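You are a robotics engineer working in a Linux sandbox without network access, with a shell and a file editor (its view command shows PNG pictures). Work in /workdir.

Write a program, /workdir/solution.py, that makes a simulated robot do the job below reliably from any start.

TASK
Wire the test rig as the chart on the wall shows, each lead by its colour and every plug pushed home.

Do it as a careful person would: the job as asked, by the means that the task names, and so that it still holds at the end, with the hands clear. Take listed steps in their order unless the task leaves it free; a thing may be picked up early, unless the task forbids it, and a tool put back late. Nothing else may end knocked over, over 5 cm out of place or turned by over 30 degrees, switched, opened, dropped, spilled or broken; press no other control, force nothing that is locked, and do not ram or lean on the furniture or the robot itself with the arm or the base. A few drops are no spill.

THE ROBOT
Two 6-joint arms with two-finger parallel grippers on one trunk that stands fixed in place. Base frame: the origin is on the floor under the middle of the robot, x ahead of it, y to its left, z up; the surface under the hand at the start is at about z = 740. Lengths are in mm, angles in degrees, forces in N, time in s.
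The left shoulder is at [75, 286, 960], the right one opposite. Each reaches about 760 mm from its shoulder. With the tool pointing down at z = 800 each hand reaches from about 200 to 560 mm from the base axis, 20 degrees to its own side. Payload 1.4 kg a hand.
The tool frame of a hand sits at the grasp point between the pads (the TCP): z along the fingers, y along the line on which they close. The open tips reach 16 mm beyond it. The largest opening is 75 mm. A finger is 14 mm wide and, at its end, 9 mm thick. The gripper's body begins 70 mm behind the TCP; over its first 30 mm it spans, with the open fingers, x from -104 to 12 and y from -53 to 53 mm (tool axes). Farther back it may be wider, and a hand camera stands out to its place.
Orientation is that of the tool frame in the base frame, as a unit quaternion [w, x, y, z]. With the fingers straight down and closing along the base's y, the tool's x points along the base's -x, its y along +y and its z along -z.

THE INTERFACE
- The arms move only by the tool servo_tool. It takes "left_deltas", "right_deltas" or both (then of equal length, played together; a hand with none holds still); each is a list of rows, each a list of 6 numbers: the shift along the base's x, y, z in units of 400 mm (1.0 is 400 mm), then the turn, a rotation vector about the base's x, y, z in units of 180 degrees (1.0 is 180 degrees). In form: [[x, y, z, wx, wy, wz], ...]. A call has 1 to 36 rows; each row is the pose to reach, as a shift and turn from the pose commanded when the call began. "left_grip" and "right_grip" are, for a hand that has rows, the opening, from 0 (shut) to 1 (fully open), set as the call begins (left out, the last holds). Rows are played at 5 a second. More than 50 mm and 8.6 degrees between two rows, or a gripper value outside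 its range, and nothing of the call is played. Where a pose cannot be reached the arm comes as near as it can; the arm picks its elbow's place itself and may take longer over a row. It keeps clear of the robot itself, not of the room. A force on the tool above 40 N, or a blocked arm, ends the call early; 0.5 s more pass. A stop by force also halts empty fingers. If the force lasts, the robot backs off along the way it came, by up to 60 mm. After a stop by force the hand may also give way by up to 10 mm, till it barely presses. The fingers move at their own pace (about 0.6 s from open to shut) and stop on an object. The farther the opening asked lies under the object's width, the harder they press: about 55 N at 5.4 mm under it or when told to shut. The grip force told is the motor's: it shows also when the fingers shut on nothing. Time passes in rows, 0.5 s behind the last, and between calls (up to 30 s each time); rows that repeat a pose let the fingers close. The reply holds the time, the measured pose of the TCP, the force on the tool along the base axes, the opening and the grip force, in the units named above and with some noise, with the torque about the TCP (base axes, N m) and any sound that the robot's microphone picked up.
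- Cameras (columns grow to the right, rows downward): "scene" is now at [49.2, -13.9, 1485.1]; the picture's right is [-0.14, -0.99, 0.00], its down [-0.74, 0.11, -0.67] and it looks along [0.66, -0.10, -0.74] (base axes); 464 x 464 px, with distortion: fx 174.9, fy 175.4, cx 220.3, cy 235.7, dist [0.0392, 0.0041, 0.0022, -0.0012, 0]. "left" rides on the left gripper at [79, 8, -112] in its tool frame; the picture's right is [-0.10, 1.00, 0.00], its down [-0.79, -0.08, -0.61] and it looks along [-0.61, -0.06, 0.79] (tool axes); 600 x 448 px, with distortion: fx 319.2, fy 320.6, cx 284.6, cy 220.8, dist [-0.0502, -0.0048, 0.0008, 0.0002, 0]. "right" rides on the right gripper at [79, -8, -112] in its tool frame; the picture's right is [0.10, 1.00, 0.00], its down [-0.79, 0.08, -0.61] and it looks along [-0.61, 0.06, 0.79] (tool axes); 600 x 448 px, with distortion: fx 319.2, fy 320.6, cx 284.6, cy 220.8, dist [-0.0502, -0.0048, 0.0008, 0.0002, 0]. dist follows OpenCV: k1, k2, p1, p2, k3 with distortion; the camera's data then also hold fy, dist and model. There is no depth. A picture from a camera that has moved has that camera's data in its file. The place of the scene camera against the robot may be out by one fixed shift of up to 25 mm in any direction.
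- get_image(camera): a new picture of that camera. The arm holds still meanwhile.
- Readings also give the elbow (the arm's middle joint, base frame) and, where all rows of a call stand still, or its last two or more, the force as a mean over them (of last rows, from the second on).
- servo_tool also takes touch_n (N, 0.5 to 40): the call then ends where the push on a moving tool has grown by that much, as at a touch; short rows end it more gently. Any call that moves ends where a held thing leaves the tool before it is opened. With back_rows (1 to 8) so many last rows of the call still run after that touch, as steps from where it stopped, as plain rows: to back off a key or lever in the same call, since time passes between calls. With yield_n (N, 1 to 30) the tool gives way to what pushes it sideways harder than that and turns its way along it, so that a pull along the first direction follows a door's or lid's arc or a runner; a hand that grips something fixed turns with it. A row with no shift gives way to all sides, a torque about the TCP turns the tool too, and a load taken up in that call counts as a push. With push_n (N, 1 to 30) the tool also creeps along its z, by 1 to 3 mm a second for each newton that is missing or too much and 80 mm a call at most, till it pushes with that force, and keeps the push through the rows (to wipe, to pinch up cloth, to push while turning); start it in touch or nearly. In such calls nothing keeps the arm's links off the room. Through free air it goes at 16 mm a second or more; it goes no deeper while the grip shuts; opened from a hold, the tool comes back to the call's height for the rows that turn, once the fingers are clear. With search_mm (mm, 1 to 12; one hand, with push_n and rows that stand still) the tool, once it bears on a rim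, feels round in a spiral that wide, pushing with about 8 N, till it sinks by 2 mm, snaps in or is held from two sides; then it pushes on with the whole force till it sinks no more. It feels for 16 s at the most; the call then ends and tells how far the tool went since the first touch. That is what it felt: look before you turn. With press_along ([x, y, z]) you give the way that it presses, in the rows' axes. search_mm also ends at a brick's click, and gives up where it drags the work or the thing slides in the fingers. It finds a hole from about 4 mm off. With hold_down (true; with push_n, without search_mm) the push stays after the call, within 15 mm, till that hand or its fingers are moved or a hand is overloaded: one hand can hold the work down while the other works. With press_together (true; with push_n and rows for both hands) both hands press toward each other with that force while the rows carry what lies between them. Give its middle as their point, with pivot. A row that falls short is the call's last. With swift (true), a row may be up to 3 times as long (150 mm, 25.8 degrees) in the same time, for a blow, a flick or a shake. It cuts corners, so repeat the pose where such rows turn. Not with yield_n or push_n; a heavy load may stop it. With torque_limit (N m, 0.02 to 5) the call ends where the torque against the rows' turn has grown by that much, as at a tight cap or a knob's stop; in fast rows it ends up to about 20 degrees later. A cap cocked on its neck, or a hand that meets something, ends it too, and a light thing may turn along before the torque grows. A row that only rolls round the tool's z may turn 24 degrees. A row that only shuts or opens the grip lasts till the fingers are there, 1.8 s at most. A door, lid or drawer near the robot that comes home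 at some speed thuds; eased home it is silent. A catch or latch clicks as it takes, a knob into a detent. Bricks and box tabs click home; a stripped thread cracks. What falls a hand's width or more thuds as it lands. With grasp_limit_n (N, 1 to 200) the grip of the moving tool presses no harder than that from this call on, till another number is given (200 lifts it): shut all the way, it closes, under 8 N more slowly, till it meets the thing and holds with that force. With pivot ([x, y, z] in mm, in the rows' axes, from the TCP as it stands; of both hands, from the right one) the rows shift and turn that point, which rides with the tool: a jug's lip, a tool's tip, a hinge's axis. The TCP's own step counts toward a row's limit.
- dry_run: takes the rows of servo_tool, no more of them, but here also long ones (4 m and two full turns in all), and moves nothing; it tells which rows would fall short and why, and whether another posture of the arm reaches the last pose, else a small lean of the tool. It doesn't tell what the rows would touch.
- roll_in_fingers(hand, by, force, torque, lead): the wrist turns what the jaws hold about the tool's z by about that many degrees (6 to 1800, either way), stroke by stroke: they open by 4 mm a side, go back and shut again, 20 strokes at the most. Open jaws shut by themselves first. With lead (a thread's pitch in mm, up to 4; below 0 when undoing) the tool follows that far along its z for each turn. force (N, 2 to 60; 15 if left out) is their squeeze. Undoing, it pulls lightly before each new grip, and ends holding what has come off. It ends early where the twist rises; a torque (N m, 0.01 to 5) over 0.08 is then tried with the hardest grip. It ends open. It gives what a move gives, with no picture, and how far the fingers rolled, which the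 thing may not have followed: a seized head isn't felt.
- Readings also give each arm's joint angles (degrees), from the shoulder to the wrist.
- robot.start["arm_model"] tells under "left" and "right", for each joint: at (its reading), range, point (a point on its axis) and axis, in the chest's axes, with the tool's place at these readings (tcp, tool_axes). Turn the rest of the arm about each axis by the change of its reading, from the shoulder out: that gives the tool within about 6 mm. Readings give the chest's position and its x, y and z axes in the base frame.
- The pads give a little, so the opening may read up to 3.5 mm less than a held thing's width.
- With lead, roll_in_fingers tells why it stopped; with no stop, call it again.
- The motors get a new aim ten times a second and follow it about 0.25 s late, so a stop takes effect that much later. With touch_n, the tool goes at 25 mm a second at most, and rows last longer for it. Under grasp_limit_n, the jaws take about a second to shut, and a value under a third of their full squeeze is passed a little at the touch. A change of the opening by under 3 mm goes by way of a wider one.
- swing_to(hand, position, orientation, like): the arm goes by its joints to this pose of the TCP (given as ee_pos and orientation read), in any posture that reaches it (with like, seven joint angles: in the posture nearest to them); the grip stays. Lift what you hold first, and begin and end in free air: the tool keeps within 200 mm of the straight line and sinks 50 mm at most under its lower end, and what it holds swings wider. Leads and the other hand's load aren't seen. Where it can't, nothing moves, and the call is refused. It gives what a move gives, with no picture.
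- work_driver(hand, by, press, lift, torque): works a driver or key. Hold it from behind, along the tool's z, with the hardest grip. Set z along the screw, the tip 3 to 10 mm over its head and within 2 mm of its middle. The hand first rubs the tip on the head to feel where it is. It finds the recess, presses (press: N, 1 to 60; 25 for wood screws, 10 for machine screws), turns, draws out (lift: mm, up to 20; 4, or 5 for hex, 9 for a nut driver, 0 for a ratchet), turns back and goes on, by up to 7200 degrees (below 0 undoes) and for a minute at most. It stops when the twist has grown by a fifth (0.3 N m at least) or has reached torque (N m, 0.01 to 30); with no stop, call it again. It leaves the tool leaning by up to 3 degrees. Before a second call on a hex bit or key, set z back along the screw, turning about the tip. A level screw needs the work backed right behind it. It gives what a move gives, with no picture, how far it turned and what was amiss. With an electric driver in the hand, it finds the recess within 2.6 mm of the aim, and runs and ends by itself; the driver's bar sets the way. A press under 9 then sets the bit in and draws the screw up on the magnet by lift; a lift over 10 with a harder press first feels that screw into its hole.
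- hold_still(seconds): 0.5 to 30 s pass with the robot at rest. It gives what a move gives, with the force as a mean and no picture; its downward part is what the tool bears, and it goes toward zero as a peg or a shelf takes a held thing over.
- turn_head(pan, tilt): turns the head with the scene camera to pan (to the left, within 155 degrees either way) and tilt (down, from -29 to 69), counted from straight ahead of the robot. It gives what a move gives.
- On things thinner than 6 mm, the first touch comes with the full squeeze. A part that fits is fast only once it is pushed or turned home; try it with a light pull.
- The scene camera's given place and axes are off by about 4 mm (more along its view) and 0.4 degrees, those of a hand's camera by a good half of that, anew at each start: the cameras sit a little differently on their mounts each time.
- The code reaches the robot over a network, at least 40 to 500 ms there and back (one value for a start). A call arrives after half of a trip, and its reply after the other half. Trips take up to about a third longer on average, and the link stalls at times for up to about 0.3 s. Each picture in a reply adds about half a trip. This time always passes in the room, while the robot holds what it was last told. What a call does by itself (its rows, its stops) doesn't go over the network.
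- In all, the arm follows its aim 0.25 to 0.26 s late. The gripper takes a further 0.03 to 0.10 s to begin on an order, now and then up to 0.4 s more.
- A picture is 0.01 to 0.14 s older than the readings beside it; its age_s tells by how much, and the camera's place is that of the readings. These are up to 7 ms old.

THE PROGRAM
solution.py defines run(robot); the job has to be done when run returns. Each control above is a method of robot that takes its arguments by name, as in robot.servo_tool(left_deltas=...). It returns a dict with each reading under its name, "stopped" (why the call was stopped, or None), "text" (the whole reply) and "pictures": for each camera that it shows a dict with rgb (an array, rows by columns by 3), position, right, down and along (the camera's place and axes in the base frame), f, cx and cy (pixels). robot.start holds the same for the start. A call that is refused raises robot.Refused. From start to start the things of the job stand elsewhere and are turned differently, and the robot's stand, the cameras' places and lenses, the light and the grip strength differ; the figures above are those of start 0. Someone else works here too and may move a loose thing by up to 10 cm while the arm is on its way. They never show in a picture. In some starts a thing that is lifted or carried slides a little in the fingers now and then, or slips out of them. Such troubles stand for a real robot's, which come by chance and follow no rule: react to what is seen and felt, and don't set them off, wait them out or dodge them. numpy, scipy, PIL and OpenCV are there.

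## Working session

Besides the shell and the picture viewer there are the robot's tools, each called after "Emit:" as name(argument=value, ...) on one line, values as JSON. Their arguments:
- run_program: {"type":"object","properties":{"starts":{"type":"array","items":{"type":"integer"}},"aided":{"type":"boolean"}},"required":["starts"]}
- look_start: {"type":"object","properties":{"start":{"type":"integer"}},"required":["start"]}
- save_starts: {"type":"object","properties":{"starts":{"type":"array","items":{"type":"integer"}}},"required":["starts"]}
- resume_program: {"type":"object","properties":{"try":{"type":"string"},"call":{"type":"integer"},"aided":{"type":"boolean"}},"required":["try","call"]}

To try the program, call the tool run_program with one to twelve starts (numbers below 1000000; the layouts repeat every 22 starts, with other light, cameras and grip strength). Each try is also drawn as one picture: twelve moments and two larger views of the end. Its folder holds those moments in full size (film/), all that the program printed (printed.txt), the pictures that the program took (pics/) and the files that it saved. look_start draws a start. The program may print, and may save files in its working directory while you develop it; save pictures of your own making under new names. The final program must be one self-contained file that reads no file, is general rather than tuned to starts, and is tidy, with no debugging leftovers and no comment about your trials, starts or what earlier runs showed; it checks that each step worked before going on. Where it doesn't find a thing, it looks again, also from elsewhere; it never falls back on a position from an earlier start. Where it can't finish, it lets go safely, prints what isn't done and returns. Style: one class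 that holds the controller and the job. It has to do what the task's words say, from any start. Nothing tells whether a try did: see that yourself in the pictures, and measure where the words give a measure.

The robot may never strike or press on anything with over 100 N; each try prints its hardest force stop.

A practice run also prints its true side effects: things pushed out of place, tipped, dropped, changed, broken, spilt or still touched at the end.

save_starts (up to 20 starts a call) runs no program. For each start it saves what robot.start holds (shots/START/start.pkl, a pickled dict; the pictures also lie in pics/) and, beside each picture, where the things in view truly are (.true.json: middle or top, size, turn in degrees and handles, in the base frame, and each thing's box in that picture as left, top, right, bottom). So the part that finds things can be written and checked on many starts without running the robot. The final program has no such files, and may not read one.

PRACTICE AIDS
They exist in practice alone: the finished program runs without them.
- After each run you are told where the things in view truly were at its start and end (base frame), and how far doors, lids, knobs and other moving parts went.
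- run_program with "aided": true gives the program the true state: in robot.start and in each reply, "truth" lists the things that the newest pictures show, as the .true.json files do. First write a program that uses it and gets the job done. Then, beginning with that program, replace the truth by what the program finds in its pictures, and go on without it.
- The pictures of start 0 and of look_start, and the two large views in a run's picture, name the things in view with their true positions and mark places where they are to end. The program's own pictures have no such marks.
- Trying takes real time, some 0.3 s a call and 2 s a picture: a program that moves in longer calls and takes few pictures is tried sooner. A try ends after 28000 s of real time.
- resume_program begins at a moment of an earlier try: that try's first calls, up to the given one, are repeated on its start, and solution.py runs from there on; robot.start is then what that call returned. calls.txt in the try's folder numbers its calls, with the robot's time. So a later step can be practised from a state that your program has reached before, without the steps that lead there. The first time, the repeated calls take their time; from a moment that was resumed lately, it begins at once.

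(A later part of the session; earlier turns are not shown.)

```bash
cd /workdir && cat part1.py
```

```text
"""Wire the test rig as its wall chart shows.

All planning is done in the rig's frame: the origin is the middle socket of
the hub, x points into the rig, y to the left and z up (mm and degrees).
The hand cameras measure the rig, the plugs and the fingers by fitting edge
models, and these fits keep a model of the arms' reading errors up to date.
"""
import itertools
from collections import Counter
from types import SimpleNamespace

import cv2
import numpy as np
from scipy.spatial.transform import Rotation

SIDE = {"left": 1, "right": -1}

# The rig, from left to right as on the chart: name, y and kind of each socket.
PORTS = [("POWER", 120.0, "barrel"), ("A", 80.0, "square"), ("B", 40.0, "square"),
         ("C", 0.0, "square"), ("D", -40.0, "square"), ("USB", -80.0, "usb"),
         ("SOUND", -120.0, "jack")]
DEVICES = [("BATTERY", 372.0, "barrel"), ("JOYSTICK", 290.3, "square"),
           ("SONAR", 208.5, "square"), ("SERVO", -208.5, "square"),
           ("CAMERA", -290.3, "usb"), ("SPEAKER", -372.0, "jack")]
PORT_PITCH = 40.0
HUB_FACE = (147.4, -33.4, 31.7)       # half width, lower edge, upper edge
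DEVICE_FACE = (34.4, -34.7, 32.1)
RIG_DEPTH = 69.8
RAIL_EDGE = (-6.0, 410.0, -38.0)      # the front edge of the plate under the boxes: x, half length, z
MAT_Z = -43.0
WALL_X = 85.0
SEARCH_FROM = (-530.0, 80.0, -778.0, 0.0)     # the search begins with the rig an arm's length ahead

# Plugs. A plug's frame sits in the middle of its body, with x toward the tip.
KINDS = {"square": SimpleNamespace(hole=(12.4, 8.9), tip=13.0, width=17.0, round=False),
         "usb": SimpleNamespace(hole=(12.8, 5.3), tip=9.0, width=17.0, round=False),
         "barrel": SimpleNamespace(hole=(6.1, 6.1), tip=10.0, width=13.0, round=True),
         "jack": SimpleNamespace(hole=(4.1, 4.1), tip=14.0, width=13.0, round=True)}
HALF_LENGTH = 13.0
HALF_HEIGHT = 6.5
SLEEVE = 10.0
REST_Z = MAT_Z + HALF_HEIGHT          # the middle of a lying plug
LEAD_Z = MAT_Z + 2.5                  # the middle of a lying lead
LEAD_OPENING = 24.0
HEMMED = 0.05                         # a plug with more of other leads around it cannot be gripped alone
LEAD_REACH = 340.0                    # about as far as a loose plug lies from its mate
CAUGHT = 2.8                          # a tip that goes this deep has found its socket
HOME_GAP = 1.4                        # a plug that seems to stand out more is pushed once more
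MOST_GAP = 2.3                        # and after that, it may seem to stand out this much
MOST_TRIES = 8                        # for each socket

# Colours as log(red / green) and log(blue / green), counted from the mat's.
TINTS = {"red": (1.6, -0.07), "yellow": (0.45, -1.8), "green": (-0.55, -0.39),
         "blue": (-0.54, 1.04), "purple": (0.72, 1.15), "white": (0.18, 0.17)}

# The chart on the wall: its middle, and from there (y, z) its pins and the ends of its lines.
CHART = np.array([WALL_X, 0.0, 230.0])
CHART_PINS = np.array([(218.3, 120.2), (-218.3, 120.2), (-218.3, -120.2), (218.3, -120.2)])
CHART_PORTS = [(162.3 - 54.1 * i, 16.0) for i in range(len(PORTS))]
CHART_DEVICES = [(185.3 - 74.1 * i, -57.0) for i in range(len(DEVICES))]

# The outline of a finger in the tool frame, y counted from its inner face.
FINGER_BACK = [(6.0, 2.9, 13.2), (6.7, 7.6, -14.8), (7.5, 19.4, -44.8)]
FINGER_FRONT = [(-6.0, 0.0, 12.8), (-23.5, 0.7, -4.6), (-45.0, 2.6, -25.2)]
FINGER_END = [(6.0, 0.7, 14.7), (6.0, 1.8, 14.7)]
FINGER_CORNERS = [(6.0, 0.0, 14.7), (-9.0, 0.0, 16.5)]
FINGERTIP = np.array([0.0, 0.0, 14.0])
FULL_OPENING = 75.0
AJAR = 8.0                            # empty fingers stay this far open, so as not to carry off a lead

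# A hand's shut fingers, body, camera and wrist, each by its cross-sections (z, from x, to x, half width).
HAND_SHAPE = [[(15, -6, 6, 3), (-12, -30, 7, 12), (-32, -51, 7, 20), (-50, -94, 8, 25), (-70, -100, 10, 22)],
              [(-65, -70, -16, 54), (-115, -70, -16, 54)],
              [(-106, 60, 88, 15), (-126, -20, 102, 15)],
              [(-100, -35, 15, 30), (-190, -35, 35, 35)]]
HAND_BOX = list(itertools.product((-104, 12), (-53, 53), (-70, -100)))
STAND = (167.0, 824.0, 36.0)          # the beam of the robot's stand: front, middle z, half height
TRAVEL_Z = 60.0

# The arms: the joints that move and their stiffness (N m / rad). Then, in degrees: how far
# a command has to lead each to overcome its friction, half its play, and how far it droops
# unread for each metre of the lever on which the hand's weight acts.
JOINTS = [0, 1, 3, 4, 5, 6]
STIFFNESS = np.array([80.0, 80.0, 80.0, 10.0, 10.0, 10.0])
ELBOW, WRIST_YAW = 2, 4
FRICTION = np.array([0.24, 0.65, 0.5, 0.25, 0.38, 0.25])
PLAY = np.array([0.15, 0.01, 0.01, 0.04, 0.05, 0.04])
DROOP = np.array([0.0, 1.2, 0.0, 3.0, 10.0, 1.0])
HAND_MIDDLE = np.array([-10.0, 0.0, -100.0])
FLEX = 0.05                           # the share of a joint's strain that its reading misses


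class Trouble(Exception):
    """A step did not work out."""


FAULTS = (Trouble, np.linalg.LinAlgError, cv2.error)      # a failed step, or a measurement that broke down


def pose(shift=(0, 0, 0), turn=(0, 0, 0)):
    """The 4x4 pose with this position and rotation vector."""
    result = np.eye(4)
    result[:3, :3] = Rotation.from_rotvec(np.asarray(turn, float), degrees=True).as_matrix()
    result[:3, 3] = shift
    return result


def tool_pose(position, yaw=0.0, lean=0.0):
    """A hand that points down, leans its fingers ahead and is turned by yaw."""
    return pose(position, (0, 0, yaw)) @ pose(turn=(0, 180 - lean, 0))


def difference(to, start):
    """The shift and rotation vector that lead from one pose to another."""
    turn = Rotation.from_matrix(to[:3, :3] @ start[:3, :3].T).as_rotvec(degrees=True)
    return np.r_[to[:3, 3] - start[:3, 3], turn]


def carry(frame, points):
    """Points given in a frame, expressed in that frame's parent."""
    return np.asarray(points, float) @ frame[:3, :3].T + frame[:3, 3]


def rigid(axes, position):
    """The pose nearest to these slightly noisy axes (columns)."""
    left, _, right = np.linalg.svd(axes)
    result = pose(position)
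    result[:3, :3] = left @ right
    return result


def edge(start, end, count, bright=(0, 0, 0)):
    """Samples of a straight edge: point, step to the next, and the brighter side if known."""
    step = (np.asarray(end, float) - start) / count
    points = start + np.outer(np.arange(count) + 0.5, step)
    return np.hstack([points, np.tile(np.r_[step, bright], (count, 1))])


def ramp(value, low, high):
    """0 at low and beyond, 1 at high and beyond."""
    return np.clip((value - low) / (high - low), 0.0, 1.0)


def heading(frame):
    """The direction of a frame's x axis, seen from above."""
    return np.degrees(np.arctan2(frame[1, 0], frame[0, 0]))


def lean_of(tool):
    """How far a hand that faces the rig leans its fingers ahead."""
    return np.degrees(np.arctan2(tool[0, 2], -tool[2, 2]))


inverse = np.linalg.inv


class RigWiring:
    """The controller and the job."""

    def __init__(self, robot):
        self.robot = robot
        self.reply = robot.start
        # The robot's base in the rig's frame (x, y, z, yaw), then for each arm the
        # lasting and the passing part of its joints' reading errors.
        self.state = np.r_[SEARCH_FROM, np.zeros(24)]
        self.doubt = np.diag(np.r_[[25.0, 25.0, 6.0, 3.0],
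                                   np.tile([1.5, 1.5, 1.5, 2.0, 2.0, 2.5] + [0.25] * 6, 2)] ** 2)
        self.arms = {hand: self.make_arm(hand, 4 + 12 * i) for i, hand in enumerate(SIDE)}
        self.rig_edges = self.make_rig_edges()
        self.hand_points = self.make_hand_points()
        self.busy = None          # the arm that is not parked
        self.leads = {}           # colour: its device and its port, as the chart shows
        self.mat_view = None      # the latest picture of the mat from above
        self.loose = {}           # colour: its plugs as last seen on the mat
        self.plugged = {}         # socket: the colour of the plug in it
        self.latched = set()      # the sockets whose plugs were heard to snap home
        self.seated = {}          # socket whose plug is home: the gap at which it no longer would be
        self.snapped = False      # whether the plug in the hand was heard to snap home
        self.popped = False       # whether a plug was heard to come out
        self.poor_grips = []      # the points at which the fingers did not get a lead alone
        self.failures = Counter()

    # ------------------------------------------------------------ kinematics

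    def make_arm(self, hand, first):
        start = self.robot.start
        model = start["arm_model"][hand]
        chest = rigid(np.array(start["chest axes"], float).T, start["chest position"])
        axes = np.array(model["axis"], float)[JOINTS] @ chest[:3, :3].T
        at = np.array(model["at"], float)[JOINTS]
        arm = SimpleNamespace(
            hand=hand, at=at, q=at, link=at, aim=at, seen_at=at,
            limits=np.array(model["range"], float)[JOINTS].T,
            points=carry(chest, np.array(model["point"])[JOINTS]),
            axes=axes / np.linalg.norm(axes, axis=1, keepdims=True),
            tool=chest @ rigid(np.array(model["tool_axes"], float).T, model["tcp"]),
            lasting=slice(first, first + 6), passing=slice(first + 6, first + 12),
            leads=np.outer((-1, 1), FRICTION + PLAY), adrift=False,
            opening=start[hand + "_grip_width"], held=None)
        arm.command = arm.tool
        arm.told_mount = inverse(self.read_tool(hand)) @ self.read_camera(start["pictures"][hand])
        arm.mount = arm.told_mount
        return arm

    def read_tool(self, hand):
        w, x, y, z = self.reply[hand + "_orientation"]
        return rigid(Rotation.from_quat([x, y, z, w]).as_matrix(), self.reply[hand + "_ee_pos"])

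    @staticmethod
    def read_camera(picture):
        axes = np.array([picture["right"], picture["down"], picture["along"]], float).T
        return rigid(axes, picture["position"])

    @staticmethod
    def forward(arm, q):
        """The tool's pose in the base frame, and its change per degree of each joint."""
        turns = Rotation.from_rotvec(arm.axes * (q - arm.at)[:, None], degrees=True).as_matrix()
        turn, shift, axes, points = np.eye(3), np.zeros(3), [], []
        for step, axis, point in zip(turns, arm.axes, arm.points):
            axes.append(turn @ axis)
            points.append(turn @ point + shift)
            shift = shift + turn @ (point - step @ point)
            turn = turn @ step
        tool = np.eye(4)
        tool[:3, :3], tool[:3, 3] = turn, shift
        tool = tool @ arm.tool
        sweep = np.radians(np.cross(axes, tool[:3, 3] - np.array(points)))
        return tool, np.vstack([sweep.T, np.transpose(axes)])

    def solve(self, arm, goal, q, margin=0.0, mm_per_degree=3.0):
        """Joint angles near q for a pose in the base frame, and by how much they miss it."""
        weight = np.repeat([1.0, mm_per_degree], 3)
        low, high = arm.limits[0] + margin, arm.limits[1] - margin
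        for _ in range(30):
            tool, jacobian = self.forward(arm, q)
            miss = difference(goal, tool) * weight
            if np.linalg.norm(miss) < 0.02:
                break
            jacobian = jacobian * weight[:, None]
            step = np.linalg.solve(jacobian.T @ jacobian + 0.02 * np.eye(6), jacobian.T @ miss)
            q = np.clip(q + step * min(1.0, 20.0 / np.abs(step).max()), low, high)
        return q, np.linalg.norm(miss)

    def base(self):
        return pose(self.state[:3], (0, 0, self.state[3]))

    def offset(self, arm, q):
        """How far the joints truly are from their readings in this posture."""
        tool, jacobian = self.forward(arm, q)
        lever = np.degrees(jacobian[2]) + np.cross(jacobian[3:].T, tool[:3, :3] @ HAND_MIDDLE)[:, 2]
        return self.state[arm.lasting] + self.state[arm.passing] - DROOP * lever / 1000

    def angles(self, arm):
        """Where the joints truly are."""
        return arm.link + self.offset(arm, arm.q) - FLEX * (arm.aim - arm.q)

    def tool(self, arm):
        """Where the tool truly is, in the rig's frame."""
        return self.base() @ self.forward(arm, self.angles(arm))[0]

    def posture(self, arm, goal, margin=4.0):
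        """The joint readings at which the tool is truly at the goal; None if out of reach."""
        goal = inverse(self.base()) @ goal
        dx, dy = goal[:2, 3] - arm.points[0, :2]
        bearing = np.degrees(np.arctan2(dy, dx))
        yaw = np.degrees(np.arctan2(-goal[0, 1], goal[1, 1]))
        twist = (yaw - bearing + 180) % 360 - 180
        guess = np.array([bearing * arm.axes[0, 2], 30, 100, 30, 90,
                          np.clip(twist, -110, 110) * SIDE[arm.hand]])
        q, miss = self.solve(arm, goal, guess, margin)
        return q - self.offset(arm, q) if miss < 0.5 else None

    def sensitivity(self, arm):
        """How the tool's true pose depends on the state."""
        base = self.base()
        tool, jacobian = self.forward(arm, self.angles(arm))
        result = np.zeros((6, len(self.state)))
        result[:3, :3] = np.eye(3)
        result[:3, 3] = np.radians(np.cross([0, 0, 1], base[:3, :3] @ tool[:3, 3]))
        result[5, 3] = 1.0
        jacobian = np.kron(np.eye(2), base[:3, :3]) @ jacobian
        result[:, arm.lasting] = result[:, arm.passing] = jacobian
        return result

    def age_errors(self, arm):
        """The passing errors fade as the arm moves on from where they were measured."""
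        keep = np.ones(len(self.state))
        keep[arm.passing] = 0.9 * np.exp(-np.linalg.norm(arm.q - arm.seen_at) / 60.0)
        self.state *= keep
        self.doubt = self.doubt * np.outer(keep, keep) + np.diag(0.25 ** 2 * (1 - keep ** 2))
        arm.seen_at = arm.q

    def learn(self, sensitivity, change, doubt_after):
        """Take a measured correction of some function of the state into the state."""
        before = sensitivity @ self.doubt @ sensitivity.T
        gain = self.doubt @ sensitivity.T @ inverse(before)
        self.state += gain @ change
        self.doubt -= gain @ (before - doubt_after) @ gain.T
        self.doubt = (self.doubt + self.doubt.T) / 2

    # ---------------------------------------------------------------- motion

    def play(self, arm, aims, opening=None):
        """Command a series of joint angles, one row each."""
        if arm.adrift:
            self.regain(arm)
        poses, last = [], arm.aim
        for aim in aims:
            aim = self.off_stand(arm, aim, arm.opening if opening is None else opening)
            span = difference(self.forward(arm, aim)[0], self.forward(arm, last)[0])
            count = int(max(np.linalg.norm(span[:3]) / 44, np.linalg.norm(span[3:]) / 7.5)) + 1
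            poses += [self.forward(arm, last + (aim - last) * (i + 1) / count)[0]
                      for i in range(count)]
            last = aim
< truncated lines 315-807 >
...y([y for _, y, _ in PORTS])
        best = (0.0, [], [])
        for a, d in itertools.permutations(at, 2):
            if 96 < a[0] - d[0] < 144 and abs(a[1] - d[1]) < 30:
                row = d + np.outer((ys - ys[4]) / (ys[1] - ys[4]), a - d)
                gaps = np.linalg.norm(row[:, None] - at, axis=2)
                hit, nearest = gaps.min(1) < 2.5 + np.abs(ys - 20) / 40, gaps.argmin(1)
                if hit.sum() >= 6 and worth[nearest[hit]].sum() > best[0]:
                    best = (worth[nearest[hit]].sum(), np.outer(ys[hit], (0, 1, 0)), spots[nearest[hit]])
        return best[1:]

    def align_to_spots(self, arm, view, sockets, spots):
        """Change the state so that these places in the rig are seen at these pixels."""
        before = self.state.copy()
        for _ in range(4):
            tool, sensitivity = self.tool(arm), self.sensitivity(arm)

            def sockets_at(change):
                moved = pose(tool[:3, 3] + change[:3], change[3:]) @ pose(-tool[:3, 3]) @ tool
                return self.project(view, carry(inverse(moved @ arm.mount), sockets)).ravel()

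            now = sockets_at(np.zeros(6))
            jacobian = np.transpose([sockets_at(0.1 * step) - now for step in np.eye(6)]) * 10 @ sensitivity
            miss = spots.ravel() - now + jacobian @ (self.state - before)
            spread = jacobian @ self.doubt @ jacobian.T + 0.25 * np.eye(len(now))
            self.state = before + self.doubt @ jacobian.T @ np.linalg.solve(spread, miss)
        view.camera = self.tool(arm) @ arm.mount

    def find_rig_from_hand(self, arm, view):
        """A wide search for the rig in a hand's picture, for an arm whose errors are unknown.

        The row of spots also fits one socket to either side, so the rig's edges have to decide.
        """
        sockets, spots = self.spot_sockets(view)
        if len(spots) == 0:
            return False
        state, doubt, results = self.state, self.doubt, []
        for shift in (0, PORT_PITCH, -PORT_PITCH):
            self.state, self.doubt = state.copy(), doubt.copy()
            self.align_to_spots(arm, view, sockets + (0, shift, 0), spots)
            results.append((self.track_rig(arm, view, (3, 5, 6, 4, 3, 2, 2)), self.state, self.doubt))
        view.results = [r[0] for r in results]  # dev
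        _, second, best = sorted(results, key=lambda result: result[0])
        found = best[0] > max(second[0] + 0.08, 0.72)
        self.state, self.doubt = best[1:] if found else (state, doubt)
        return found

    def track_rig(self, arm, view, reaches=(6, 4, 2, 2), socket=None, sideways=False):
        """Measure the rig in a hand's picture and correct the model of the arm by it.

        Gives the share of the rig's edges that match, or 0 if the rig is not made out.
        A socket that is in plain view anchors the fit. Seen sideways, the boxes'
        rounded upper edges mislead, so the rail's edge stands in for them.
        """
        clear = SimpleNamespace(**vars(view))
        clear.free = view.free.copy()
        plugs = [(self.home(taken), taken[2]) for taken in self.plugged]
        if arm.held:
            plugs.append((self.tool(arm) @ arm.held.place, arm.held.kind))
        for place, kind in plugs:
            self.fill(clear.free, self.pixels(view, carry(place, self.plug_bounds(kind))), 0)
        edges = self.rig_edges[(self.rig_edges[:, 0] < 30) | (view.camera[2, 3] > 100)]
        if sideways:
            x, y, z = RAIL_EDGE
            edges = np.vstack([edges[edges[:, 2] < 30], edge((x, -y, z), (x, y, z), 200, (1, 0, 0))])
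        start = np.zeros(6)
        if socket:
            start[1:3] = self.spot_hole(clear, socket)
            edges = np.vstack([edges] + [self.hole_edges(socket)] * 3)
        place, sensitivity = inverse(view.camera), self.sensitivity(arm)
        fit = self.fit(clear, place, lambda _: edges, place @ pose(self.tool(arm)[:3, 3]),
                       sensitivity @ self.doubt @ sensitivity.T, reaches, start=start)
        view.rig, view.start = fit, start  # dev
        if fit.matched < 100 or fit.share < 0.45:
            return 0.0
        self.learn(sensitivity, -fit.change, fit.doubt)
        view.camera = self.tool(arm) @ arm.mount
        return fit.share

    def spot_hole(self, view, socket):
        """How far (y, z) from its expected place the dark hole of a socket is seen."""
        edges = self.hole_edges(socket)
        shifts = np.array(list(itertools.product([0.0], *[np.arange(-5, 5.1, 0.25)] * 2)))
        rims = shifts[:, None] + edges[:, :3]
        sides = [self.pixels(view, rims + out * edges[:, 6:]) for out in (-0.5, 0.4)]
        inside, outside = (self.sample(view.soft, side).mean(2) for side in sides)
        free = self.sample(view.free, sides[0]) * self.sample(view.free, sides[1])
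        score = (np.clip(outside - inside, -0.15, 0.15) * free).mean(1)
        return shifts[np.argmax(score - 0.0008 * (shifts ** 2).sum(1)), 1:]

    def calibrate_mount(self, arm, view):
        """Find how the camera sits on its hand, from the outline of the open fingers."""
        edges = []
        for sign in (1, -1):
            for line, outward, count in ((FINGER_BACK, (0, sign, 0), 12), (FINGER_END, (0, 0, 1), 4),
                                         (FINGER_FRONT, (0, -sign, 0), 8)):
                line = (np.array(line) + (0, arm.opening / 2, 0)) * (1, sign, 1)
                edges += [edge(a, b, count, outward) for a, b in zip(line, line[1:])]
        view.free[:] = 1
        fit = self.fit(view, inverse(arm.told_mount), lambda _: np.vstack(edges), np.eye(4),
                       np.diag(np.repeat([3.0, 0.25], 3) ** 2), (14, 10, 6, 3, 2), 0.5)
        if fit.share > 0.7:
            arm.mount = inverse(fit.place)
        return fit.share > 0.7

    # ----------------------------------------------------- finding the plugs

    @staticmethod
    def home(socket, gap=0.0):
        """The pose of a plug in this socket, or drawn out of it by gap."""
        return pose((-HALF_LENGTH - gap, socket[1], 0))

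    @staticmethod
    def section(kind, grow=0.0):
        """The corners (y, z) of the cross-section of a plug's body."""
        if KINDS[kind].round:
            angles = np.radians(np.arange(0, 360, 15))
            return (HALF_HEIGHT + grow) * np.c_[np.cos(angles), np.sin(angles)]
        half = np.array([KINDS[kind].width / 2, HALF_HEIGHT]) + grow - 0.4
        return half * [(1, -1), (1, 1), (-1, 1), (-1, -1)]

    def plug_body(self, kind, grow=0.0):
        return np.array([(sign * (HALF_LENGTH + grow), y, z)
                         for sign in (1, -1) for y, z in self.section(kind, grow)])

    @staticmethod
    def plug_sleeve(grow=0.0):
        angles = np.radians(np.arange(0, 360, 30))
        return np.array([(x, (r + grow) * np.cos(a), (r + grow) * np.sin(a)) for a in angles
                         for x, r in ((-HALF_LENGTH, 4.0), (-HALF_LENGTH - SLEEVE - grow, 2.6))])

    def plug_bounds(self, kind):
        return np.vstack([self.plug_body(kind, 1.5), self.plug_sleeve(1.5)])

    def plug_edges(self, view, kind, place):
        """The edges of a plug's body that a camera sees when the plug has this pose."""
        eye, corners, length = inverse(place)[:3, 3], self.section(kind), HALF_LENGTH - 0.25
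        following = np.roll(corners, -1, 0)
        outward = (following - corners)[:, ::-1] * (1, -1)
        facing = ((eye[1:] - corners) * outward).sum(1) > 4 * np.linalg.norm(outward, axis=1)
        smooth, edges = KINDS[kind].round, []
        for i, (a, b) in enumerate(zip(corners, following)):
            if (facing[i] != facing[i - 1]) or (facing[i] and not smooth):
                edges.append(edge((1 - length, *a), (length - 1, *a), 8))
            inset = 0.0 if smooth else 0.08 * (b - a)
            for x in (length, -length):
                if facing[i] or eye[0] / x > 1:
                    edges.append(edge((x, *(a + inset)), (x, *(b - inset)), 1 if smooth else 8))
        edges = np.vstack(edges or [np.zeros((0, 9))])
        if eye[0] > 0:
            return edges
        sleeve = cv2.convexHull(self.project(view, carry(place, self.plug_sleeve(0.7))).astype(np.float32))
        pixels = self.project(view, carry(place, edges[:, :3])).tolist()
        return edges[[cv2.pointPolygonTest(sleeve, pixel, False) < 0 for pixel in pixels]]

    def match_plug(self, view, likeness, kind, places, slack):
        """Which of these poses (camera's frame), shifted across the view, fits a colour's patch."""
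        best = (-1.0, None)
        padded = cv2.copyMakeBorder(likeness, *[300] * 4, cv2.BORDER_CONSTANT)
        back = -HALF_LENGTH - SLEEVE
        solids = (self.plug_body(kind), self.plug_sleeve(),
                  list(itertools.product((back, back - 5), (-2, 2), (-2, 2))),
                  self.plug_body(kind, 4.0), self.plug_sleeve(4.0),
                  list(itertools.product((HALF_LENGTH, HALF_LENGTH + 9), (-6, 6), (-3, 3))))
        for place in places:
            scale = view.lens[0, 0] / place[2, 3]
            shapes = [self.project(view, carry(place, solid)) + 300 for solid in solids]
            low = np.vstack(shapes).min(0).astype(int)
            size = np.vstack(shapes).max(0).astype(int) - low + 2
            masks = [np.zeros(size[::-1], np.float32) for _ in shapes]
            for mask, shape in zip(masks, shapes):
                self.fill(mask, shape - low)
            body, sleeve, tail, around, around_sleeve, tip = masks
            inside = np.maximum.reduce([body, sleeve, tail])
            outside = np.maximum(around, around_sleeve) * (1 - inside) * (1 - tip)
            stem = inside - body
            template = (body / body.sum() * 0.8 + stem / max(stem.sum(), 1) * 0.2 - outside / outside.sum())
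            room = int(slack * scale) + 1
            (left, top), (right, bottom) = low - room, low + size + room
            if min(left, top) < 0 or right > padded.shape[1] or bottom > padded.shape[0]:
                continue
            scores = cv2.matchTemplate(padded[top:bottom, left:right], template, cv2.TM_CCORR)
            _, score, _, at = cv2.minMaxLoc(scores)
            if score > best[0]:
                best = (score, pose(np.r_[(np.array(at) - room) / scale, 0]) @ place)
        return best

    def lying_plug(self, view, likeness, kind, point, yaws, spread):
        """The plug on the mat with one of these yaws, about spread from this point, if any."""
        places = [inverse(view.camera) @ pose(point, (0, 0, yaw)) for yaw in yaws]
        score, place = self.match_plug(view, likeness, kind, places, 6.0 + spread)
        if score < 0.5:
            return None
        place, eye, doubt = view.camera @ place, view.camera[:3, 3], np.array([spread, spread, 2.0])
        ray = (place[:3, 3] - eye) / doubt
        place[:3, 3] = eye + ray * doubt * ((point - eye) / doubt @ ray) / (ray @ ray)
        plug = self.trace_plug(view, kind, place, np.diag(np.r_[doubt, 1.0, 1.0, 6.0] ** 2), (4, 3, 2, 2))
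        plug.score = score + 0.3 * plug.share
        return plug

    def trace_plug(self, view, kind, place, doubt, reaches):
        """Refine the pose of a lying plug by its edges."""
        place = inverse(view.camera) @ place
        fit = self.fit(view, place, lambda p: self.plug_edges(view, kind, p), place, doubt, reaches)
        place = view.camera @ fit.place
        return SimpleNamespace(place=pose(place[:3, 3], (0, 0, heading(place))),
                               doubt=fit.doubt, share=fit.share)

    def follow_plug(self, view, colour, kind, plug):
        """Measure a lying plug again from nearer by. None if it is no longer there."""
        doubt = plug.doubt + np.diag(np.array([0.7, 0.7, 0.7, 0.5, 0.5, 1.0]) ** 2)
        tries = [self.trace_plug(view, kind, plug.place @ pose(shift), doubt, (5, 4, 3, 2, 2))
                 for shift in ((0, 0, 0), (0, 2, 0), (0, -2, 0), (0, 0, 2), (0, 0, -2))]
        best = max(tries, key=lambda found: found.share - 0.05 * np.linalg.norm(
            found.place[:3, 3] - plug.place[:3, 3]))
        return best if best.share > 0.4 and self.cover(view, colour, kind, best.place) > 0.3 else None

    def cover(self, view, colour, kind, place):
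        """How much of what is in view of a plug's body with this pose has this colour."""
        body = np.zeros_like(view.free)
        self.fill(body, self.pixels(view, carry(place, self.plug_body(kind, -0.7))))
        body = (body * view.free) > 0
        return self.likeness(view, colour)[body].mean() if body.sum() > 20 else 0.0

    def trail(self, view, likeness, place):
        """How clearly a lead goes on from the back of a lying plug, from 0 to 1."""
        radius, angle = np.meshgrid(np.arange(18.0, 40, 3), np.radians(np.arange(-40, 41, 3)))
        fan = np.dstack([-HALF_LENGTH - radius * np.cos(angle), radius * np.sin(angle),
                         np.full_like(angle, -3.0)])
        return self.sample(likeness, self.pixels(view, carry(place, fan))).max(0).mean()

    def spot_plugs(self, view, colour, kind):
        """The plugs of one colour that lie on the mat in this picture, best first."""
        likeness = self.likeness(view, colour).copy()
        for socket in self.plugged:
            self.fill(likeness, self.pixels(view, carry(self.home(socket), self.plug_bounds(socket[2]))), 0)
        thick = cv2.distanceTransform((likeness > 0.5).astype(np.uint8), cv2.DIST_L2, 5)
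        rows, columns = np.nonzero((thick > 2) & (thick >= cv2.dilate(thick, np.ones((9, 9), np.uint8))))
        if len(rows) == 0:
            return []
        points = self.on_plane(view, np.c_[columns, rows], 2, REST_Z)
        radius = thick[rows, columns] * carry(inverse(view.camera), points)[:, 2] / view.lens[0, 0]
        on_mat = (points[:, 0] < -14) & (points[:, 0] > -480) & (np.abs(points[:, 1]) < 530)
        found, tried = [], []
        for i in np.argsort(-radius):
            if not (on_mat[i] and 4.0 < radius[i] < 14) or len(tried) > 5 \
                    or any(np.linalg.norm(points[i] - other) < 12 for other in tried):
                continue
            tried.append(points[i])
            plug = self.lying_plug(view, likeness, kind, points[i], range(0, 360, 12), 5.0)
            if plug and (self.trail(view, likeness, plug.place @ pose(turn=(0, 0, 180)))
                         > self.trail(view, likeness, plug.place) + 0.3):
                yaws = heading(plug.place) + np.arange(168, 193, 6)
                plug = self.lying_plug(view, likeness, kind, points[i], yaws, 5.0) or plug
            if plug and all(np.linalg.norm(plug.place[:3, 3] - other.place[:3, 3]) > 12 for other in found):
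                patch = (plug.place, -16, 12, KINDS[kind].width / 2 + 8)
                plug.hemmed = self.crowding(view, colour, *patch)
                plug.beside = self.neighbour(view, colour, *patch)
                found.append(plug)
        return sorted(found, key=lambda plug: -plug.score)
```

```bash
cd /workdir && sed -n 315,560p part1.py
```

```text
        for first in range(0, len(poses), 36):
            part = poses[first:first + 36]
            rows = [(difference(p, arm.command) / np.repeat([400.0, 180.0], 3)).tolist()
                    for p in part]
            call = {arm.hand + "_deltas": rows}
            if opening is not None and first == 0:
                call[arm.hand + "_grip"] = opening / FULL_OPENING
            try:
                self.take_reply(arm, self.robot.servo_tool(**call))
            except self.robot.Refused as refusal:
                self.regain(arm)
                raise Trouble("a move was refused: %s" % refusal) from refusal
            arm.command, arm.aim = part[-1], last
            stopped = self.reply["stopped"] or ("out of reach" in self.reply["text"] and "out of reach")
            if stopped:
                self.regain(arm)
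                raise Trouble("the arm was stopped: %s" % stopped)

    def stand_gap(self, tool, opening):
        """How much nearer to the robot's stand a hand with this pose (base frame) may come."""
        x, _, z = self.hand_at(tool, opening)
        front, middle, half = STAND
        return np.min(x + 3 * np.maximum(np.abs(z - middle) - half, 0)) - front

    def off_stand(self, arm, q, opening):
        """These joint angles, or ones nearby that keep the hand off the robot's stand."""
        tool = self.forward(arm, q)[0]
        lack = min(-self.stand_gap(tool, opening), 20.0)
        return self.solve(arm, pose((lack, 0, 0)) @ tool, q)[0] if lack > 0.05 else q

    def take_reply(self, arm, reply):
        self.reply = reply
        self.listen(reply)
        arm.opening = reply[arm.hand + "_grip_width"]
        angles = np.array(reply[arm.hand + "_joint angles"], float)[JOINTS]
        self.follow_motors(arm, self.read_tool(arm.hand), angles)

    def listen(self, reply):
        heard = str(reply.get("heard", ""))
        self.snapped |= "snap" in heard
        self.popped |= "pop" in heard
        if heard not in ("", "None", "[]"): self.note("  heard", heard)  # dev

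    def follow_motors(self, arm, tool, near):
        """Take the joint angles from a reading of the tool. The links trail them by the play."""
        arm.q = self.solve(arm, tool, near)[0]
        arm.link = np.clip(arm.link, arm.q - PLAY, arm.q + PLAY)

    def regain(self, arm):
        """After a stop neither arm's commanded pose is known, so command one to where it stands."""
        for other in self.arms.values():
            other.adrift = other is not arm
        arm.command, arm.aim = self.read_tool(arm.hand), arm.q
        x, y, z, w = Rotation.from_matrix(arm.command[:3, :3]).as_quat().tolist()
        try:
            self.take_reply(arm, self.robot.swing_to(
                hand=arm.hand, position=arm.command[:3, 3].tolist(), orientation=[w, x, y, z],
                like=list(self.reply[arm.hand + "_joint angles"])))
        except self.robot.Refused as refusal:
            print("The arm's command could not be reset:", refusal)

    def path(self, arm, start, end, speed):
        """Joint angles that ease the tool between two postures, straight but for keeping off the wall."""
        first, last = self.forward(arm, start)[0], self.forward(arm, end)[0]
        span = difference(last, first)
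        seconds = max(np.linalg.norm(span[:3]) / speed, np.abs(end - start).max() / (speed / 5))
        count = int(5 * seconds) + 2
        result, detour = [], np.zeros(6)
        for t in np.arange(1, count) / count:
            share = t * t * (3 - 2 * t)
            q = start + (end - start) * share
            goal = self.forward(arm, q)[0]
            goal[:3, 3] = first[:3, 3] + span[:3] * share
            fronts = [carry(self.base() @ tool, HAND_BOX)[:, 0].max() for tool in (first, goal, last)]
            allowed = max(fronts[0] * (1 - share) + fronts[2] * share, WALL_X - 35)
            goal[0, 3] -= max(fronts[1] - allowed, 0.0)
            detour = self.solve(arm, goal, q + detour, 2.0, 0.5)[0] - q
            result.append(q + detour)
        return result + [end]

    def lead_along(self, arm, postures, speed):
        """Commands for going through these postures, leading each joint by its friction and play."""
        aims, start, lead = [], arm.link, arm.aim - arm.link
        for end in postures:
            lead = np.select([end < start - 0.08, end > start + 0.08], arm.leads, np.clip(lead, *arm.leads))
            aims += [q + lead for q in self.path(arm, start, end, speed)]
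            start = end
        return aims

    def move(self, arm, postures, speed, opening=None):
        """Move through these postures in free air, and learn how much lead each joint needs.

        An arm that ends far from its command gets a new one, since the old may no longer hold.
        """
        aims = self.lead_along(arm, postures, speed)
        arm.link = ([arm.link] + postures)[-2]
        used = np.outer((-1, 1), postures[-1] - arm.link) > 1.0
        self.play(arm, aims + aims[-1:] * 2, opening)
        lag = difference(arm.command, self.read_tool(arm.hand))
        if np.linalg.norm(lag[:3]) > 26 or np.linalg.norm(lag[3:]) > 4.5:
            self.note("  astray", f1(lag))  # dev
            self.regain(arm)
            aims = self.lead_along(arm, postures[-1:], speed)
            self.play(arm, aims + aims[-1:] * 2)
            return
        usual = np.outer((-1, 1), FRICTION + PLAY)
        arm.leads += used * (0.25 * np.clip(postures[-1] - arm.link, -0.4, 0.4) + 0.08 * (usual - arm.leads))

    def go(self, arm, *goals, speed=150.0, opening=None):
        """Move the tool through free air along these poses."""
        postures = [self.posture(arm, goal) for goal in goals]
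        if any(q is None for q in postures):
            raise Trouble("a pose is out of reach")
        self.move(arm, postures, speed, opening)

    def back_off(self, arm, shift, speed=100.0):
        """Shift the tool, and turn it only as far as the joints' limits demand."""
        goal = inverse(self.base()) @ pose(shift) @ self.tool(arm)
        q = self.solve(arm, goal, self.angles(arm), 6.0, 0.5)[0]
        self.move(arm, [q - self.offset(arm, q)], speed)

    def levers(self, arm, point):
        """How far (mm) a point of the tool moves in the rig's frame for a degree of each joint."""
        base = self.base()
        tool, jacobian = self.forward(arm, self.angles(arm))
        sweep, axes = base[:3, :3] @ jacobian[:3], base[:3, :3] @ jacobian[3:]
        return sweep + np.radians(np.cross(axes.T, point - carry(base, tool[:3, 3]))).T

    def press(self, arm, goal, point, speed, forces):
        """Move to a pose while pushing toward the rig at a point, by straining the soft joints.

        The push (N) goes from the first force to the second before the move,
        holds during it, and then goes through the other forces, one row each.
        """
        q = self.solve(arm, inverse(self.base()) @ goal, self.angles(arm))[0]
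        aims = self.lead_along(arm, [q - self.offset(arm, q)], speed)
        per_newton = (1 + FLEX) * np.degrees(np.degrees(self.levers(arm, point)[0]) / 1000 / STIFFNESS)
        rows = [(aims[0], force) for force in np.linspace(*forces[:2], 4)[1:]]
        rows += [(aim, forces[1]) for aim in aims] + [(aims[-1], force) for force in forces[2:]]
        self.play(arm, [aim + force * per_newton for aim, force in rows])

    def grip(self, arm, opening, rows=5):
        self.play(arm, [arm.aim] * rows, opening)

    def ease_up(self, arm):
        """Take the load off fingertips that bear on the mat, where they would jam as they shut."""
        load = self.reply[arm.hand + "_ft_force"][2] - 4.0
        if load > 2.0:
            lifted = pose((0, 0, min(load / 2.5, 4.0))) @ arm.command
            self.play(arm, [self.solve(arm, lifted, arm.aim)[0]] * 2)

    @staticmethod
    def make_hand_points():
        """Points on the shut hand, and how they move for each mm that it opens."""
        parts = []
        for part in HAND_SHAPE:
            rings = [[(x, y, z) for x in np.linspace(low, high, 5) for y in (-half, 0, half)]
                     for z, low, high, half in part]
            parts.append(np.vstack([np.linspace(a, b, 4).reshape(-1, 3) for a, b in zip(rings, rings[1:])]))
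        spread = [np.sign(parts[0]) * (0, 0.5, 0)] + [np.zeros_like(part) for part in parts[1:]]
        return np.vstack(parts), np.vstack(spread)

    def hand_at(self, tool, opening):
        """The x, y and z of the points on a hand with this pose."""
        shut, spread = self.hand_points
        return carry(tool, shut + opening * spread).T

    def has_room(self, arm, goal, margin=4.0, gap=0.0, opening=30.0, bend=28.0):
        """Whether the arm reaches a pose with its elbow bent and its hand clear of the rig and the stand."""
        x, y, z = self.hand_at(goal, opening)
        hits = (np.abs(y) < 425) & (((x > -14) & (z < -30)) | ((x > -3) & (z < 36)) | ((x > 8) & (z < 85)))
        hits |= max(x.max(), carry(goal, HAND_BOX)[:, 0].max()) > WALL_X - 13
        for socket in self.plugged:      # the hand comes from above, so it cannot get under a plug either
            hits |= (x > -42) & (np.abs(y - socket[1]) < 12) & (z < 12)
        if hits.any() or self.stand_gap(inverse(self.base()) @ goal, opening) < gap - 25:
            return False
        q = self.posture(arm, goal, margin)
        return q is not None and q[ELBOW] > bend and self.stand_gap(self.forward(arm, q)[0], opening) > gap

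    def raised(self, arm, place):
        """A pose above this one from which the hand can move about freely, as a list of one or none."""
        above = place.copy()
        above[0, 3], above[2, 3] = min(place[0, 3], -55.0), max(place[2, 3], TRAVEL_Z)
        useful = np.linalg.norm(above - place) > 10 and self.posture(arm, above) is not None
        return [above] if useful else []

    def travel(self, arm, goal, opening=None):
        """Move to a pose by way of the free space above the mat."""
        if self.busy and self.busy is not arm:
            self.park(self.busy)
        self.busy = arm
        up = self.raised(arm, self.tool(arm))
        if up and opening == AJAR and arm.opening > 2 * AJAR:      # rise from the leads first
            self.go(arm, up.pop(), speed=200.0)
        self.go(arm, *up, *self.raised(arm, goal), goal, speed=200.0, opening=opening)

    def park(self, arm):
        """Put an arm aside, high and clear of the mat."""
        aside = self.base() @ tool_pose((250, 480 * SIDE[arm.hand], 1000))
        if np.linalg.norm(aside[:3, 3] - self.tool(arm)[:3, 3]) > 30:
            self.go(arm, *self.raised(arm, self.tool(arm)), aside, speed=250.0)
        self.busy = None

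    # -------------------------------------------------------------- pictures

    def look(self, arm):
        """A new picture from a hand, with all that is needed to measure in it."""
        reply = self.robot.get_image(camera=arm.hand)
        self.listen(reply)
        picture = reply["pictures"][arm.hand]
        self.follow_motors(arm, self.read_camera(picture) @ inverse(arm.told_mount), arm.q)
        self.age_errors(arm)
        view = self.make_view(picture, self.tool(arm) @ arm.mount)
        view.free = self.clear_of_gripper(view, arm)
        return view

    @staticmethod
    def make_view(picture, camera):
        rgb = picture["rgb"].astype(np.float32)
        lens = np.array([[picture["f"], 0, picture["cx"]],
                         [0, picture.get("fy", picture["f"]), picture["cy"]], [0, 0, 1.0]])
        return SimpleNamespace(
            rgb=rgb, soft=np.sqrt(rgb + 4) / 4, twins=[], camera=camera, lens=lens, tint=None, colours={},
            dist=np.array(picture.get("dist", np.zeros(5)), float),
            free=np.ones(rgb.shape[:2], np.uint8))

    @staticmethod
    def project(view, points):
        """Pixels of points given in the camera's frame."""
        depth = np.maximum(points[..., 2], 1e-3)
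        x, y = (np.clip(points[..., i] / depth, -3, 3) for i in (0, 1))
        k1, k2, p1, p2 = view.dist[:4]
        r2 = np.minimum(x * x + y * y, 3.0)
        scale = 1 + k1 * r2 + k2 * r2 * r2
        bent = np.stack([x * scale + 2 * p1 * x * y + p2 * (r2 + 2 * x * x),
                         y * scale + 2 * p2 * x * y + p1 * (r2 + 2 * y * y)], -1)
        return bent * np.diag(view.lens)[:2] + view.lens[:2, 2]

    def pixels(self, view, points):
        """Pixels of points given in the rig's frame."""
        return self.project(view, carry(inverse(view.camera), points))

    @staticmethod
    def on_plane(view, pixels, axis, level):
        """Where the rays of these pixels meet a plane across one of the rig's axes."""
        flat = cv2.undistortPoints(np.asarray(pixels, float).reshape(-1, 1, 2), view.lens, view.dist)
```

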